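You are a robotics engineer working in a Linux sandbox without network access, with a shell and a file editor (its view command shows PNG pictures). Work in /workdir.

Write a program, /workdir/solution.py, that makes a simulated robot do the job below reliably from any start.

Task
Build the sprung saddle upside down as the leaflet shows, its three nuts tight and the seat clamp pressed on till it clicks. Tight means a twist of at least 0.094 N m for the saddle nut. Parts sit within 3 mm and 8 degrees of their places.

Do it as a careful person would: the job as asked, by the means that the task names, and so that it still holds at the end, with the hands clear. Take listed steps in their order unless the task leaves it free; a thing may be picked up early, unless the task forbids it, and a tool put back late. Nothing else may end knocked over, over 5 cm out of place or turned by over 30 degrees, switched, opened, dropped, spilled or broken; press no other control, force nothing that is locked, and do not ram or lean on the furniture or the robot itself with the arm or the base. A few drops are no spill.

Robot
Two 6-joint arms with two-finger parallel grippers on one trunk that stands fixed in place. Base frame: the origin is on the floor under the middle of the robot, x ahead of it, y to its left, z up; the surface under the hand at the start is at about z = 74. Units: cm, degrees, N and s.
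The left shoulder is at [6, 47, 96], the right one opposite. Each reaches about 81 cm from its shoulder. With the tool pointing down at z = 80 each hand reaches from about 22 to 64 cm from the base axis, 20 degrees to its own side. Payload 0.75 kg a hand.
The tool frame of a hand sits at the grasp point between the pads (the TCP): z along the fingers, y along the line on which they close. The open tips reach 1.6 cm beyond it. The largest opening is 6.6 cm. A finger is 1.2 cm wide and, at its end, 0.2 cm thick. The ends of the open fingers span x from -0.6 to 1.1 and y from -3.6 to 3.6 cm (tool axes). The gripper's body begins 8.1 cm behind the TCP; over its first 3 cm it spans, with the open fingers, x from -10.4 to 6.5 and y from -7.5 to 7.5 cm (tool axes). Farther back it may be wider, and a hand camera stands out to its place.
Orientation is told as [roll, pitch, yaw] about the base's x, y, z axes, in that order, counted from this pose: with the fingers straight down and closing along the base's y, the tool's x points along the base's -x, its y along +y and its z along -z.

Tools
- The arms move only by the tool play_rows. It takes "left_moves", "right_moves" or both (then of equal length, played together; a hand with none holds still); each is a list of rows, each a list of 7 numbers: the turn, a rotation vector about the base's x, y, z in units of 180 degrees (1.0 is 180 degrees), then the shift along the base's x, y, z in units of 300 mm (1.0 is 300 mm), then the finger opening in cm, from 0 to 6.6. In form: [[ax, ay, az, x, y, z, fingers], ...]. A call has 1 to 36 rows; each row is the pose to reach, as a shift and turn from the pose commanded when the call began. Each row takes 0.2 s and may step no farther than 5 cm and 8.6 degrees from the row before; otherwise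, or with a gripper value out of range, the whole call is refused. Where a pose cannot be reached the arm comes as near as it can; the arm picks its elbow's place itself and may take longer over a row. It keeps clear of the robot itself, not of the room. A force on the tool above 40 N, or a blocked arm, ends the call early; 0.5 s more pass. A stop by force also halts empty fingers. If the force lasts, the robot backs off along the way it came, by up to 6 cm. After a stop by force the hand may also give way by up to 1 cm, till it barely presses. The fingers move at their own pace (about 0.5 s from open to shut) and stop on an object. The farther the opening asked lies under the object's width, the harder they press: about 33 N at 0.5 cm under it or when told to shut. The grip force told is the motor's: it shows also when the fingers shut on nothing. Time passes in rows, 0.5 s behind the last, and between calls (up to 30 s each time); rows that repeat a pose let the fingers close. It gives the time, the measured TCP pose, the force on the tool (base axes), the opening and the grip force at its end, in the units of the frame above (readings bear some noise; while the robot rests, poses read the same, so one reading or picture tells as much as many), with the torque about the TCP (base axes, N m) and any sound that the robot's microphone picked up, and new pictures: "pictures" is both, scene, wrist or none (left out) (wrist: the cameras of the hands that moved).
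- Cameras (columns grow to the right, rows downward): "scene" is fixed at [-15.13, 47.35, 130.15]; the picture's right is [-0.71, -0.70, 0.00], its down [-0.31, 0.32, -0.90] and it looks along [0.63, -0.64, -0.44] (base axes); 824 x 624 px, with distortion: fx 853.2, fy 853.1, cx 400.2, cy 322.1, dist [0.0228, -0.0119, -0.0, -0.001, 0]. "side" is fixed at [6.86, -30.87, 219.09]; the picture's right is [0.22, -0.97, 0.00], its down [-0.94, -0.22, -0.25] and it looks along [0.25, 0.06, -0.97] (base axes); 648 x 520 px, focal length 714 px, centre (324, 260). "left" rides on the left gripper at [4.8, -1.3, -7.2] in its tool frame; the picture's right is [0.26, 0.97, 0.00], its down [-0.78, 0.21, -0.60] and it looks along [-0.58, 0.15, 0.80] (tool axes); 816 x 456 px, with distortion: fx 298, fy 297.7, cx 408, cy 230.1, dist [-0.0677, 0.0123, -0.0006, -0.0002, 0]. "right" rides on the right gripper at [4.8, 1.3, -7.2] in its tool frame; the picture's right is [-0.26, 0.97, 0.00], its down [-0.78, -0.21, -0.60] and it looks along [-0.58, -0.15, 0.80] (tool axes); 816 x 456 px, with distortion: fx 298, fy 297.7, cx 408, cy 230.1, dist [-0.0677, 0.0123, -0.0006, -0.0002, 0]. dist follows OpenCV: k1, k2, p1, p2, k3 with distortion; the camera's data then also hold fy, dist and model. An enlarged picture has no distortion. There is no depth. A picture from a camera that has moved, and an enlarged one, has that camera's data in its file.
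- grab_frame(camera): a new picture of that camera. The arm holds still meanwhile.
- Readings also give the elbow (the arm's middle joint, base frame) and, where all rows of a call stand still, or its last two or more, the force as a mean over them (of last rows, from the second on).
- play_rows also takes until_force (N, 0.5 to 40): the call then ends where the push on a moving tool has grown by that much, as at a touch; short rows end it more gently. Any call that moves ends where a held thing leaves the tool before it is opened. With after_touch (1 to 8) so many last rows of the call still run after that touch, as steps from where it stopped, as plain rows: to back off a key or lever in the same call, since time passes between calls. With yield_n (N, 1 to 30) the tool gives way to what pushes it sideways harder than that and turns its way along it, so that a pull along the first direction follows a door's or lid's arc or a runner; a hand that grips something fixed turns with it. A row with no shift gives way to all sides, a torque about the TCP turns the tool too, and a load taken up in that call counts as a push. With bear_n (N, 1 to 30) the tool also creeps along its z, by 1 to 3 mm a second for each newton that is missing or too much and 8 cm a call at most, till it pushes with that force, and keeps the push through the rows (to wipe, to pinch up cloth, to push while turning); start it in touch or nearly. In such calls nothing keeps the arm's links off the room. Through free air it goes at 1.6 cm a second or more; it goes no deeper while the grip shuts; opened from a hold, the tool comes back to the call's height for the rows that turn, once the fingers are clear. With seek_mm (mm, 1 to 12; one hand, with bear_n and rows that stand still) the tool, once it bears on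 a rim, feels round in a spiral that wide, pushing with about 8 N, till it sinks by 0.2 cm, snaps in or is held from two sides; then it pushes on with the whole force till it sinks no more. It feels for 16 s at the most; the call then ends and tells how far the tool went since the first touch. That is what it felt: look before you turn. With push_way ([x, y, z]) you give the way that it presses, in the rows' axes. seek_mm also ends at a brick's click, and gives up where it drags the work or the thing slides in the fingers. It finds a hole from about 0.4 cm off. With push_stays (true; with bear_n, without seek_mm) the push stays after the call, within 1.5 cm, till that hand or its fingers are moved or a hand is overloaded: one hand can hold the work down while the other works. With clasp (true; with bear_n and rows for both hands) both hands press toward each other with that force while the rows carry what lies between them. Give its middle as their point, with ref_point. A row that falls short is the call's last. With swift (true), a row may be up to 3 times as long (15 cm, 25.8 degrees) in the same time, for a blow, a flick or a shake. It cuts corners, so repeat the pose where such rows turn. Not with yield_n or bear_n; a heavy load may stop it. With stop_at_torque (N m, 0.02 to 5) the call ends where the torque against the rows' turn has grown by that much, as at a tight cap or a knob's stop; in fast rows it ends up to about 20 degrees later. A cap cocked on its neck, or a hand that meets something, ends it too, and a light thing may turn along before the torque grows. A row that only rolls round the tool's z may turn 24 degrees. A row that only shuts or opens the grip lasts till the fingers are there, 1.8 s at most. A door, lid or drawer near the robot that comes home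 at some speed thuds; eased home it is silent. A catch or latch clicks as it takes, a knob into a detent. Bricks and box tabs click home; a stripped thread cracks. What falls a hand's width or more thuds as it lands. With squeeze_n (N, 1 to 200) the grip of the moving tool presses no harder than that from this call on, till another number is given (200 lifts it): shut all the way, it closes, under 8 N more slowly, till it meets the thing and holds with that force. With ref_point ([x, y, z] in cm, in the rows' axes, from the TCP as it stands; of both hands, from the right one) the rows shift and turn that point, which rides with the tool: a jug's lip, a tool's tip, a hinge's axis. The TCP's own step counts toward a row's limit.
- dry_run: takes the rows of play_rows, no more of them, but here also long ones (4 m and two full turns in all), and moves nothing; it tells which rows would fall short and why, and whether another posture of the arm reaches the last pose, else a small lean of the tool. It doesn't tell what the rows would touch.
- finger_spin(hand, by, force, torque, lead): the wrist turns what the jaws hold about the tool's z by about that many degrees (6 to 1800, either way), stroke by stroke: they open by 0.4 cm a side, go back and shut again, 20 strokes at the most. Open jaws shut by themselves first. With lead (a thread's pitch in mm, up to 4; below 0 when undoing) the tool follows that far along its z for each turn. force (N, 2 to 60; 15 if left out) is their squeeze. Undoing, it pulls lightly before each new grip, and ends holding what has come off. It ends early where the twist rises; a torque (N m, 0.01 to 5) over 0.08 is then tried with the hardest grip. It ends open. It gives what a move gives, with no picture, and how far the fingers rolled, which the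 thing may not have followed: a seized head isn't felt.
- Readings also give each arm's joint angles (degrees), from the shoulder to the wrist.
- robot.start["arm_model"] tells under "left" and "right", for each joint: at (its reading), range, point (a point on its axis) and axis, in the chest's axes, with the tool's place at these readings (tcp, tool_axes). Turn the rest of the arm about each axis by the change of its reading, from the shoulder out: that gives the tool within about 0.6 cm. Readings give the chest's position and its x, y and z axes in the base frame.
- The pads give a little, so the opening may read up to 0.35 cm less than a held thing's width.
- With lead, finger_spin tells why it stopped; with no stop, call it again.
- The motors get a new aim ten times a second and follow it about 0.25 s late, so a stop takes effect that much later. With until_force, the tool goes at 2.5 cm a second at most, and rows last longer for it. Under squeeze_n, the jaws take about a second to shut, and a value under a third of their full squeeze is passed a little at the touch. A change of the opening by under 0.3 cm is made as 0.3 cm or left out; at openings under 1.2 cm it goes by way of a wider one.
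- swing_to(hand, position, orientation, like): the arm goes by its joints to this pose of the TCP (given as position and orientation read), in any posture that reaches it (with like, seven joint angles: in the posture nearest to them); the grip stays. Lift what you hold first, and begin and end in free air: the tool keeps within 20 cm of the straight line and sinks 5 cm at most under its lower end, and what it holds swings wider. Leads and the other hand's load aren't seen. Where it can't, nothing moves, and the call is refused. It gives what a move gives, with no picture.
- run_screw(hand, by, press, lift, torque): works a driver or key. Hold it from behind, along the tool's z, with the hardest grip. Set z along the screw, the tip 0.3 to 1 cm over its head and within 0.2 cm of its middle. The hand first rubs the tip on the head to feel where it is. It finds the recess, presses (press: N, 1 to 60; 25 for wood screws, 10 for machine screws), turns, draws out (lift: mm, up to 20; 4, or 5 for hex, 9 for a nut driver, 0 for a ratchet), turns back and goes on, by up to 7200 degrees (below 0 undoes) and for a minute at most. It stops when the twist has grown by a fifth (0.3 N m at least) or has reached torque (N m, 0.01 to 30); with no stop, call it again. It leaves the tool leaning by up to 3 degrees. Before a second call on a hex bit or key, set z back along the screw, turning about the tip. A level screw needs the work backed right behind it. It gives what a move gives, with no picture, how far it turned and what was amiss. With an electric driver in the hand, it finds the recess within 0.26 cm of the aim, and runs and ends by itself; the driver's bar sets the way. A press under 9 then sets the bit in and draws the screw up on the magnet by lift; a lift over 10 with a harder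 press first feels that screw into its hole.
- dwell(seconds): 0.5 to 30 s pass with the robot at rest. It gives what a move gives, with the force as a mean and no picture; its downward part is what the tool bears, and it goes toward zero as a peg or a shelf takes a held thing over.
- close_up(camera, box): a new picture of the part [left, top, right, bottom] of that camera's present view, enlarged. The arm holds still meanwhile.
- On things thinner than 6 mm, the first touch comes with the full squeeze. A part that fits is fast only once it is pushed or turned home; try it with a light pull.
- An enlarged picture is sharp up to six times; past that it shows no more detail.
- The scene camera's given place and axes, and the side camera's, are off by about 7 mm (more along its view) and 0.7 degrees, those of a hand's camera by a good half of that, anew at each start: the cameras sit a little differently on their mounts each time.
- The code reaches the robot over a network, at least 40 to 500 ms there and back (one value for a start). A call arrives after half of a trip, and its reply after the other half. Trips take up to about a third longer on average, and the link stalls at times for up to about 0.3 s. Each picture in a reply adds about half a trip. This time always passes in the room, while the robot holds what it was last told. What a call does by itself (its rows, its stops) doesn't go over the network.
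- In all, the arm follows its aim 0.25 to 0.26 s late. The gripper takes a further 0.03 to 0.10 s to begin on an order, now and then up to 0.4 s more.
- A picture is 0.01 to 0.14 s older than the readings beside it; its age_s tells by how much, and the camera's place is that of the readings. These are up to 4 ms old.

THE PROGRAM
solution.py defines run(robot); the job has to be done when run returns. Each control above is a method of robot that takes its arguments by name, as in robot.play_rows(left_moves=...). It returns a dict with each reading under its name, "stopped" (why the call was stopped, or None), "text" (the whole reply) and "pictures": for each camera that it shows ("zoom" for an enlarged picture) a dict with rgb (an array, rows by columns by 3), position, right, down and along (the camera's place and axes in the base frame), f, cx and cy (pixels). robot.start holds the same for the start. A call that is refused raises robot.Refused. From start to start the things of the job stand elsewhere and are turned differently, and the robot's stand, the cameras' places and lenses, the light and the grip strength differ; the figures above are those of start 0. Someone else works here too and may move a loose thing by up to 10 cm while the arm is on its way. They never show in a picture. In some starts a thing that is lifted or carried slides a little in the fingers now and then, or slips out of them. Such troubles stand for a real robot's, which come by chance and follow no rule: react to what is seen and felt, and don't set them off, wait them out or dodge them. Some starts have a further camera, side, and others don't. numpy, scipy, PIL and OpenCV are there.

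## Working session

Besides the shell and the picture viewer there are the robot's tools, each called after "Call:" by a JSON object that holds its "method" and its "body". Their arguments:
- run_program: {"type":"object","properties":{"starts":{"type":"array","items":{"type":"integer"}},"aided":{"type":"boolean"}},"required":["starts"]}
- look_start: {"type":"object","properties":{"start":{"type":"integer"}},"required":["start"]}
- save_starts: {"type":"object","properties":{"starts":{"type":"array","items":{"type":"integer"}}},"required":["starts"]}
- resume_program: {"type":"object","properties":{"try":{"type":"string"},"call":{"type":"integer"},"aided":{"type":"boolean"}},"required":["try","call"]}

Start 0 reads:
t: 0.0
left_position: [33.04, 12.7, 103.7]
left_orientation: [0.5, 0.4, 0.0]
left_ft_force: [0.3, 0.7, 0.0]
left_wrist_torque: [0.02, 0.01, 0.01]
left_opening: 6.6
left_finger_force: 0.0
left_joint angles: [51.7, 15.9, 0.0, 73.2, 0.0, 91.6, 51.7]
left_elbow: [14.61, 36.0, 123.19]
right_position: [31.15, -16.82, 106.54]
right_orientation: [-0.6, 0.3, 0.1]
right_ft_force: [0.3, -0.4, -0.8]
right_wrist_torque: [0.04, 0.01, 0.0]
right_opening: 6.6
right_finger_force: 0.0
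right_joint angles: [50.2, 7.0, 0.0, 80.3, -0.1, 93.4, 50.1]
right_elbow: [12.09, -39.59, 125.09]
chest position: [0.0, -0.0, 96.02]
chest axes: [[1.0, 0.0004, 0.0], [-0.0004, 1.0, 0.0], [0.0, 0.0, 1.0]]
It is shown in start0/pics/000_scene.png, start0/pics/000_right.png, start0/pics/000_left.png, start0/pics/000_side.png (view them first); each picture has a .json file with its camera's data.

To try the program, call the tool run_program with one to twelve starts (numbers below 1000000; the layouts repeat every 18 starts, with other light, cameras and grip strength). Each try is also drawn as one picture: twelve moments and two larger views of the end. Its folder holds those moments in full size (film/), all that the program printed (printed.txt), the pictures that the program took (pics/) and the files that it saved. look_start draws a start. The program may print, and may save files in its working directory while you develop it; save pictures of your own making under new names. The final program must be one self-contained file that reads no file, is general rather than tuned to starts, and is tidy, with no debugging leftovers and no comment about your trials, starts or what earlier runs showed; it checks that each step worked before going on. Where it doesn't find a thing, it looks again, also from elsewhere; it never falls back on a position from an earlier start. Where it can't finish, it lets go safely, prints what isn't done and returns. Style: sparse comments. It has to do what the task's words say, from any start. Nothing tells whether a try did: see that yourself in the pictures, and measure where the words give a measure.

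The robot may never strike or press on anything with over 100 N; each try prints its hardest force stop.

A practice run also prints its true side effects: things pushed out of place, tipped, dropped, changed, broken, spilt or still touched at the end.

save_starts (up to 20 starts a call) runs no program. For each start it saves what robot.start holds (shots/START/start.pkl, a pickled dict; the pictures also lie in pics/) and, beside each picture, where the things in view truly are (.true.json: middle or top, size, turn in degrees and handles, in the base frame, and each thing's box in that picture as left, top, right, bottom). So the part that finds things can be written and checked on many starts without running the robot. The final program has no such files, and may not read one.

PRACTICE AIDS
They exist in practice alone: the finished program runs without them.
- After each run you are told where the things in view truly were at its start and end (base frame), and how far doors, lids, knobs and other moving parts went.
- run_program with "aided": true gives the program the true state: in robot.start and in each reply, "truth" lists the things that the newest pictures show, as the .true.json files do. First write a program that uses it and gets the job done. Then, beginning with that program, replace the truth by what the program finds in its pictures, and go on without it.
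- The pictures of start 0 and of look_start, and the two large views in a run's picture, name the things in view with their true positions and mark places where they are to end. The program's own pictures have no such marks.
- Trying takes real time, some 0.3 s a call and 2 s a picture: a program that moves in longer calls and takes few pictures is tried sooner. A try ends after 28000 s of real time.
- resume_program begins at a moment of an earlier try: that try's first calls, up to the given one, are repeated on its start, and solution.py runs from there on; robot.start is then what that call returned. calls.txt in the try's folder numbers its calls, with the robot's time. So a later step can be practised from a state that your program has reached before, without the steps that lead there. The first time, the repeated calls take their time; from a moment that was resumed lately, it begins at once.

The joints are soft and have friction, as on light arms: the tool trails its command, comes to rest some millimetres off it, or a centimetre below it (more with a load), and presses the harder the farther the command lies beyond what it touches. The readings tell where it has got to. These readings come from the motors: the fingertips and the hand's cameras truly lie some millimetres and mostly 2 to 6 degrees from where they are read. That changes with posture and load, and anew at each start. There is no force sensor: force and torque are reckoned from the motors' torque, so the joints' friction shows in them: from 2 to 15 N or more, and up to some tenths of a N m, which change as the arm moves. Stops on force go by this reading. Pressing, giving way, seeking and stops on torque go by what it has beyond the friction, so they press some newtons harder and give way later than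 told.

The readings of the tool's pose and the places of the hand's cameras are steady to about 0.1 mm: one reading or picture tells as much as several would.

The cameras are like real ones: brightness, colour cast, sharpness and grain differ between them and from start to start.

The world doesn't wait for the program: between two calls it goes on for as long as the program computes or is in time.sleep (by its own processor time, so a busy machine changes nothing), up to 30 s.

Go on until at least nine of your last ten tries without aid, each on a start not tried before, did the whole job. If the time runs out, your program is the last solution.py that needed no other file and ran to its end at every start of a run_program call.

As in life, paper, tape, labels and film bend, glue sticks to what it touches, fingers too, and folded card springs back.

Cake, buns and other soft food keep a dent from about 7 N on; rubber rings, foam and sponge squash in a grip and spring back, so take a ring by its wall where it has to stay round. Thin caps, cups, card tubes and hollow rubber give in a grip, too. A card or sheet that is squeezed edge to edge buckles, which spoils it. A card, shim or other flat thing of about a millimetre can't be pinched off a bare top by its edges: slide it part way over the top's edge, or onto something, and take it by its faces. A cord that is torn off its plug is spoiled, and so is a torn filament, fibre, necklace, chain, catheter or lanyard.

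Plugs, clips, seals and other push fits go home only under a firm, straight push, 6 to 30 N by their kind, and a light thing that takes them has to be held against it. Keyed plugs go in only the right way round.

```bash
cd /workdir; ls -laR . | head -60; cat start0/pics/*.json; nproc; free -g; python3 -V; pip list 2>/dev/null
```

```text
.:
total 16
drwxr-xr-x  4 agent agent 4096 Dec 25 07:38 .
drwxr-xr-x 22 root  root  4096 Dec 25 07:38 ..
drwxr-xr-x  2 agent agent 4096 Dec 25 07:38 pics
drwxr-xr-x  3 agent agent 4096 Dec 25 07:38 start0

./pics:
total 8
drwxr-xr-x 2 agent agent 4096 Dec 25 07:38 .
drwxr-xr-x 4 agent agent 4096 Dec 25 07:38 ..

./start0:
total 12
drwxr-xr-x 3 agent agent 4096 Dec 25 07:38 .
drwxr-xr-x 4 agent agent 4096 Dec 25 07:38 ..
drwxr-xr-x 2 agent agent 4096 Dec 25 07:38 pics

./start0/pics:
total 2272
drwxr-xr-x 2 agent agent   4096 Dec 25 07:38 .
drwxr-xr-x 3 agent agent   4096 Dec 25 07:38 ..
-rw-r--r-- 1 agent agent    276 Jan  1  1970 000_left.json
-rw-r--r-- 1 agent agent 537705 Jan  1  1970 000_left.png
-rw-r--r-- 1 agent agent    279 Jan  1  1970 000_right.json
-rw-r--r-- 1 agent agent 521119 Jan  1  1970 000_right.png
-rw-r--r-- 1 agent agent    273 Jan  1  1970 000_scene.json
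-rw-r--r-- 1 agent agent 762635 Jan  1  1970 000_scene.png
-rw-r--r-- 1 agent agent    195 Jan  1  1970 000_side.json
-rw-r--r-- 1 agent agent 471008 Jan  1  1970 000_side.png
{"position": [28.32, 11.38, 110.99], "right": [-0.2562, 0.9666, 0.0088], "down": [0.7802, 0.2014, 0.5922], "along": [0.5706, 0.1586, -0.8057], "f": 298.0, "cx": 408.0, "cy": 230.1, "fy": 297.7, "dist": [-0.0677, 0.0123, -0.0006, -0.0002, 0], "model": "radial", "age_s": 0.076}{"position": [26.33, -15.53, 113.76], "right": [0.2541, 0.9671, -0.0133], "down": [0.7793, -0.1965, 0.5951], "along": [0.5729, -0.1616, -0.8036], "f": 298.0, "cx": 408.0, "cy": 230.1, "fy": 297.7, "dist": [-0.0677, 0.0123, -0.0006, -0.0002, 0], "model": "radial", "age_s": 0.103}{"position": [-15.13, 47.35, 130.15], "right": [-0.7124, -0.7018, 0.0], "down": [-0.3122, 0.3169, -0.8956], "along": [0.6285, -0.638, -0.4448], "f": 853.2, "cx": 400.2, "cy": 322.1, "fy": 853.1, "dist": [0.0228, -0.0119, -0.0, -0.001, 0], "model": "radial", "age_s": 0.102}{"position": [6.86, -30.87, 219.09], "right": [0.2231, -0.9748, 0.0], "down": [-0.9427, -0.2158, -0.2544], "along": [0.248, 0.0568, -0.9671], "f": 714.3, "cx": 324.0, "cy": 260.0, "age_s": 0.095}2
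               total        used        free      shared  buff/cache   available
Mem:               3           0           3           0           0           3
Swap:              0           0           0
Python 3.13.15
```

View /workdir/start0/pics/000_scene.png

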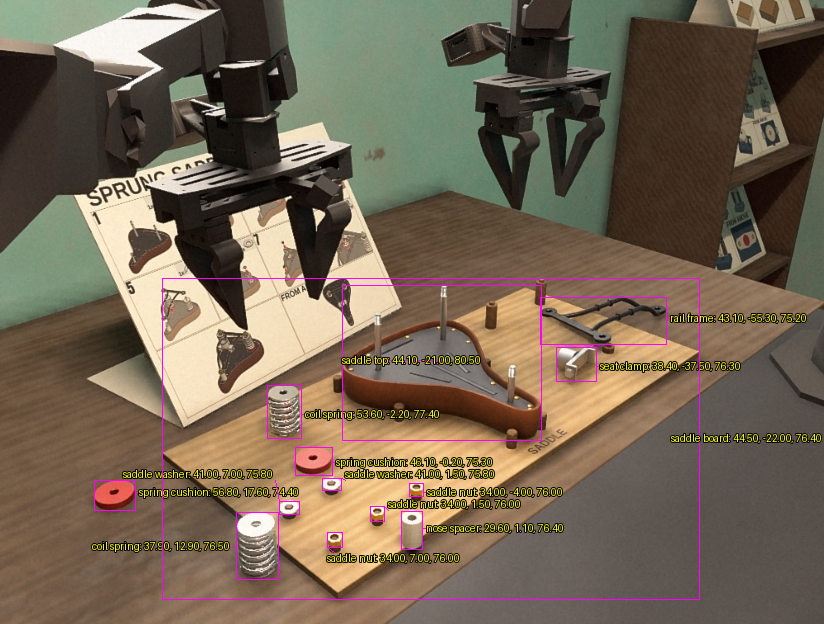

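View /workdir/start0/pics/000_right.png

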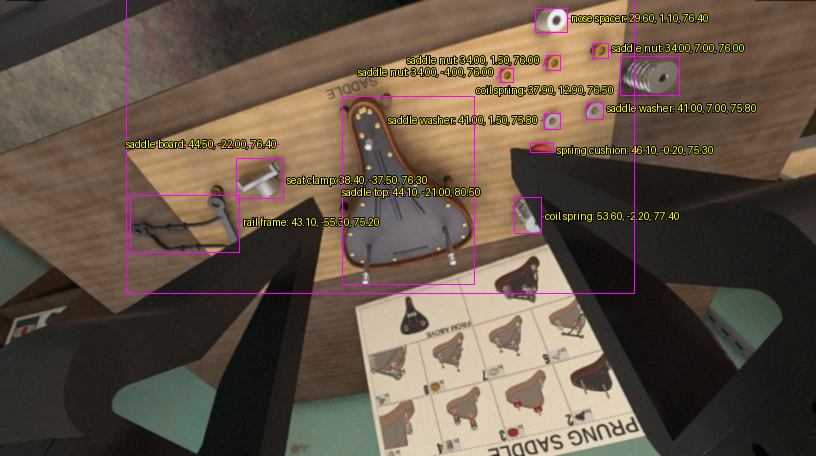

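View /workdir/start0/pics/000_left.png

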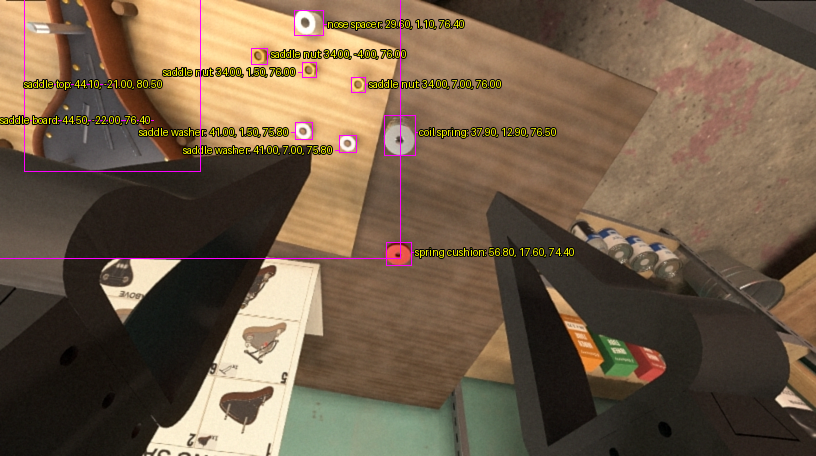

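View /workdir/start0/pics/000_side.png

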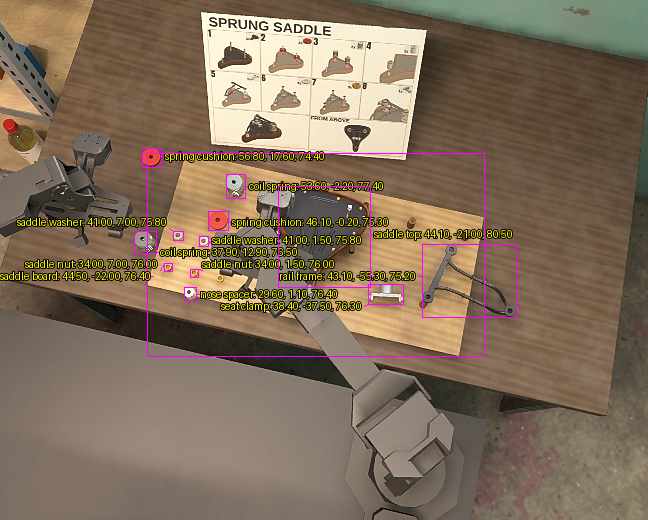

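Call:
{"method": "save_starts", "body": {"starts": [0,1,2,3,4,5,6,7,8,9,10,11,12,13,14,15,16,17]}}

```text
shots/0: start.pkl, pics/000_scene.true.json, pics/000_right.true.json, pics/000_left.true.json, pics/000_side.true.json
shots/1: start.pkl, pics/000_scene.true.json, pics/000_right.true.json, pics/000_left.true.json, pics/000_side.true.json
shots/2: start.pkl, pics/000_scene.true.json, pics/000_right.true.json, pics/000_left.true.json, pics/000_side.true.json
shots/3: start.pkl, pics/000_scene.true.json, pics/000_right.true.json, pics/000_left.true.json, pics/000_side.true.json
shots/4: start.pkl, pics/000_scene.true.json, pics/000_right.true.json, pics/000_left.true.json, pics/000_side.true.json
shots/5: start.pkl, pics/000_scene.true.json, pics/000_right.true.json, pics/000_left.true.json, pics/000_side.true.json
shots/6: start.pkl, pics/000_scene.true.json, pics/000_right.true.json, pics/000_left.true.json, pics/000_side.true.json
shots/7: start.pkl, pics/000_scene.true.json, pics/000_right.true.json, pics/000_left.true.json, pics/000_side.true.json
shots/8: start.pkl, pics/000_scene.true.json, pics/000_right.true.json, pics/000_left.true.json, pics/000_side.true.json
shots/9: start.pkl, pics/000_scene.true.json, pics/000_right.true.json, pics/000_left.true.json, pics/000_side.true.json
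shots/10: start.pkl, pics/000_scene.true.json, pics/000_right.true.json, pics/000_left.true.json, pics/000_side.true.json
shots/11: start.pkl, pics/000_scene.true.json, pics/000_right.true.json, pics/000_left.true.json, pics/000_side.true.json
shots/12: start.pkl, pics/000_scene.true.json, pics/000_right.true.json, pics/000_left.true.json, pics/000_side.true.json
shots/13: start.pkl, pics/000_scene.true.json, pics/000_right.true.json, pics/000_left.true.json, pics/000_side.true.json
shots/14: start.pkl, pics/000_scene.true.json, pics/000_right.true.json, pics/000_left.true.json, pics/000_side.true.json
shots/15: start.pkl, pics/000_scene.true.json, pics/000_right.true.json, pics/000_left.true.json, pics/000_side.true.json
shots/16: start.pkl, pics/000_scene.true.json, pics/000_right.true.json, pics/000_left.true.json, pics/000_side.true.json
shots/17: start.pkl, pics/000_scene.true.json, pics/000_right.true.json, pics/000_left.true.json, pics/000_side.true.json
```

```bash
cd /workdir; ls -R shots | head -40; cat shots/0/pics/*scene.true.json
```

```text
shots:
0
1
10
11
12
13
14
15
16
17
2
3
4
5
6
7
8
9

shots/0:
pics
start.pkl

shots/0/pics:
000_left.json
000_left.png
000_left.true.json
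000_right.json
000_right.png
000_right.true.json
000_scene.json
000_scene.png
000_scene.true.json
000_side.json
000_side.png
000_side.true.json

shots/1:
pics
{"time_s": 0.0, "things": [{"name": "spring cushion", "centre": [56.8, 17.6, 74.4], "size": [4.0, 4.0, 0.8], "yaw": 20.0, "tilt": 0, "foot_top_z": [74.0, 74.8], "box": [94, 480, 135, 510]}, {"name": "coil spring", "centre": [37.9, 12.9, 76.5], "size": [3.6, 3.6, 5.0], "yaw": 81.0, "tilt": 0, "foot_top_z": [74.0, 79.0], "box": [236, 512, 278, 579]}, {"name": "saddle washer", "centre": [41.0, 7.0, 75.8], "size": [2.0, 2.0, 0.2], "yaw": -90.0, "tilt": 0, "foot_top_z": [75.7, 75.9], "box": [279, 501, 299, 514]}, {"name": "spring cushion", "centre": [46.1, -0.2, 75.3], "size": [4.0, 4.0, 0.8], "yaw": 178.0, "tilt": 0, "foot_top_z": [74.9, 75.7], "box": [295, 447, 332, 475]}, {"name": "coil spring", "centre": [53.6, -2.2, 77.4], "size": [3.6, 3.6, 5.0], "yaw": -112.0, "tilt": 0, "foot_top_z": [74.9, 79.9], "box": [267, 385, 301, 438]}, {"name": "saddle washer", "centre": [41.0, 1.5, 75.8], "size": [2.0, 2.0, 0.2], "yaw": -90.0, "tilt": 0, "foot_top_z": [75.7, 75.9], "box": [322, 478, 341, 490]}, {"name": "nose spacer", "centre": [29.6, 1.1, 76.4], "size": [2.0, 2.0, 3.0], "yaw": 64.0, "tilt": 0, "foot_top_z": [74.9, 77.9], "box": [401, 511, 422, 549]}, {"name": "rail frame", "centre": [43.1, -55.3, 75.2], "size": [14.0, 18.4, 3.8], "yaw": -15.0, "tilt": 7, "foot_top_z": [71.9, 78.4], "box": [540, 297, 666, 344]}, {"name": "saddle nut", "centre": [34.0, 7.0, 76.0], "size": [1.3, 1.5, 0.6], "yaw": -90.0, "tilt": 0, "foot_top_z": [75.7, 76.3], "box": [327, 532, 342, 547]}, {"name": "saddle nut", "centre": [34.0, 1.5, 76.0], "size": [1.3, 1.5, 0.6], "yaw": -90.0, "tilt": 0, "foot_top_z": [75.7, 76.3], "box": [370, 506, 384,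 521]}, {"name": "saddle nut", "centre": [34.0, -4.0, 76.0], "size": [1.3, 1.5, 0.6], "yaw": -90.0, "tilt": 0, "foot_top_z": [75.7, 76.3], "box": [409, 483, 423, 496]}, {"name": "seat clamp", "centre": [38.4, -37.5, 76.3], "size": [7.0, 2.9, 3.5], "yaw": 100.0, "tilt": 90, "foot_top_z": [74.9, 77.8], "box": [556, 347, 596, 381]}, {"name": "saddle top", "centre": [44.1, -21.0, 80.5], "size": [19.9, 24.9, 11.2], "yaw": -90.0, "tilt": 0, "foot_top_z": [74.9, 86.1], "box": [342, 285, 541, 440]}, {"name": "saddle board", "centre": [44.5, -22.0, 76.4], "size": [65.0, 30.0, 4.9], "yaw": -90.0, "tilt": 0, "foot_top_z": [74.0, 78.9], "box": [162, 278, 699, 599]}]}
```

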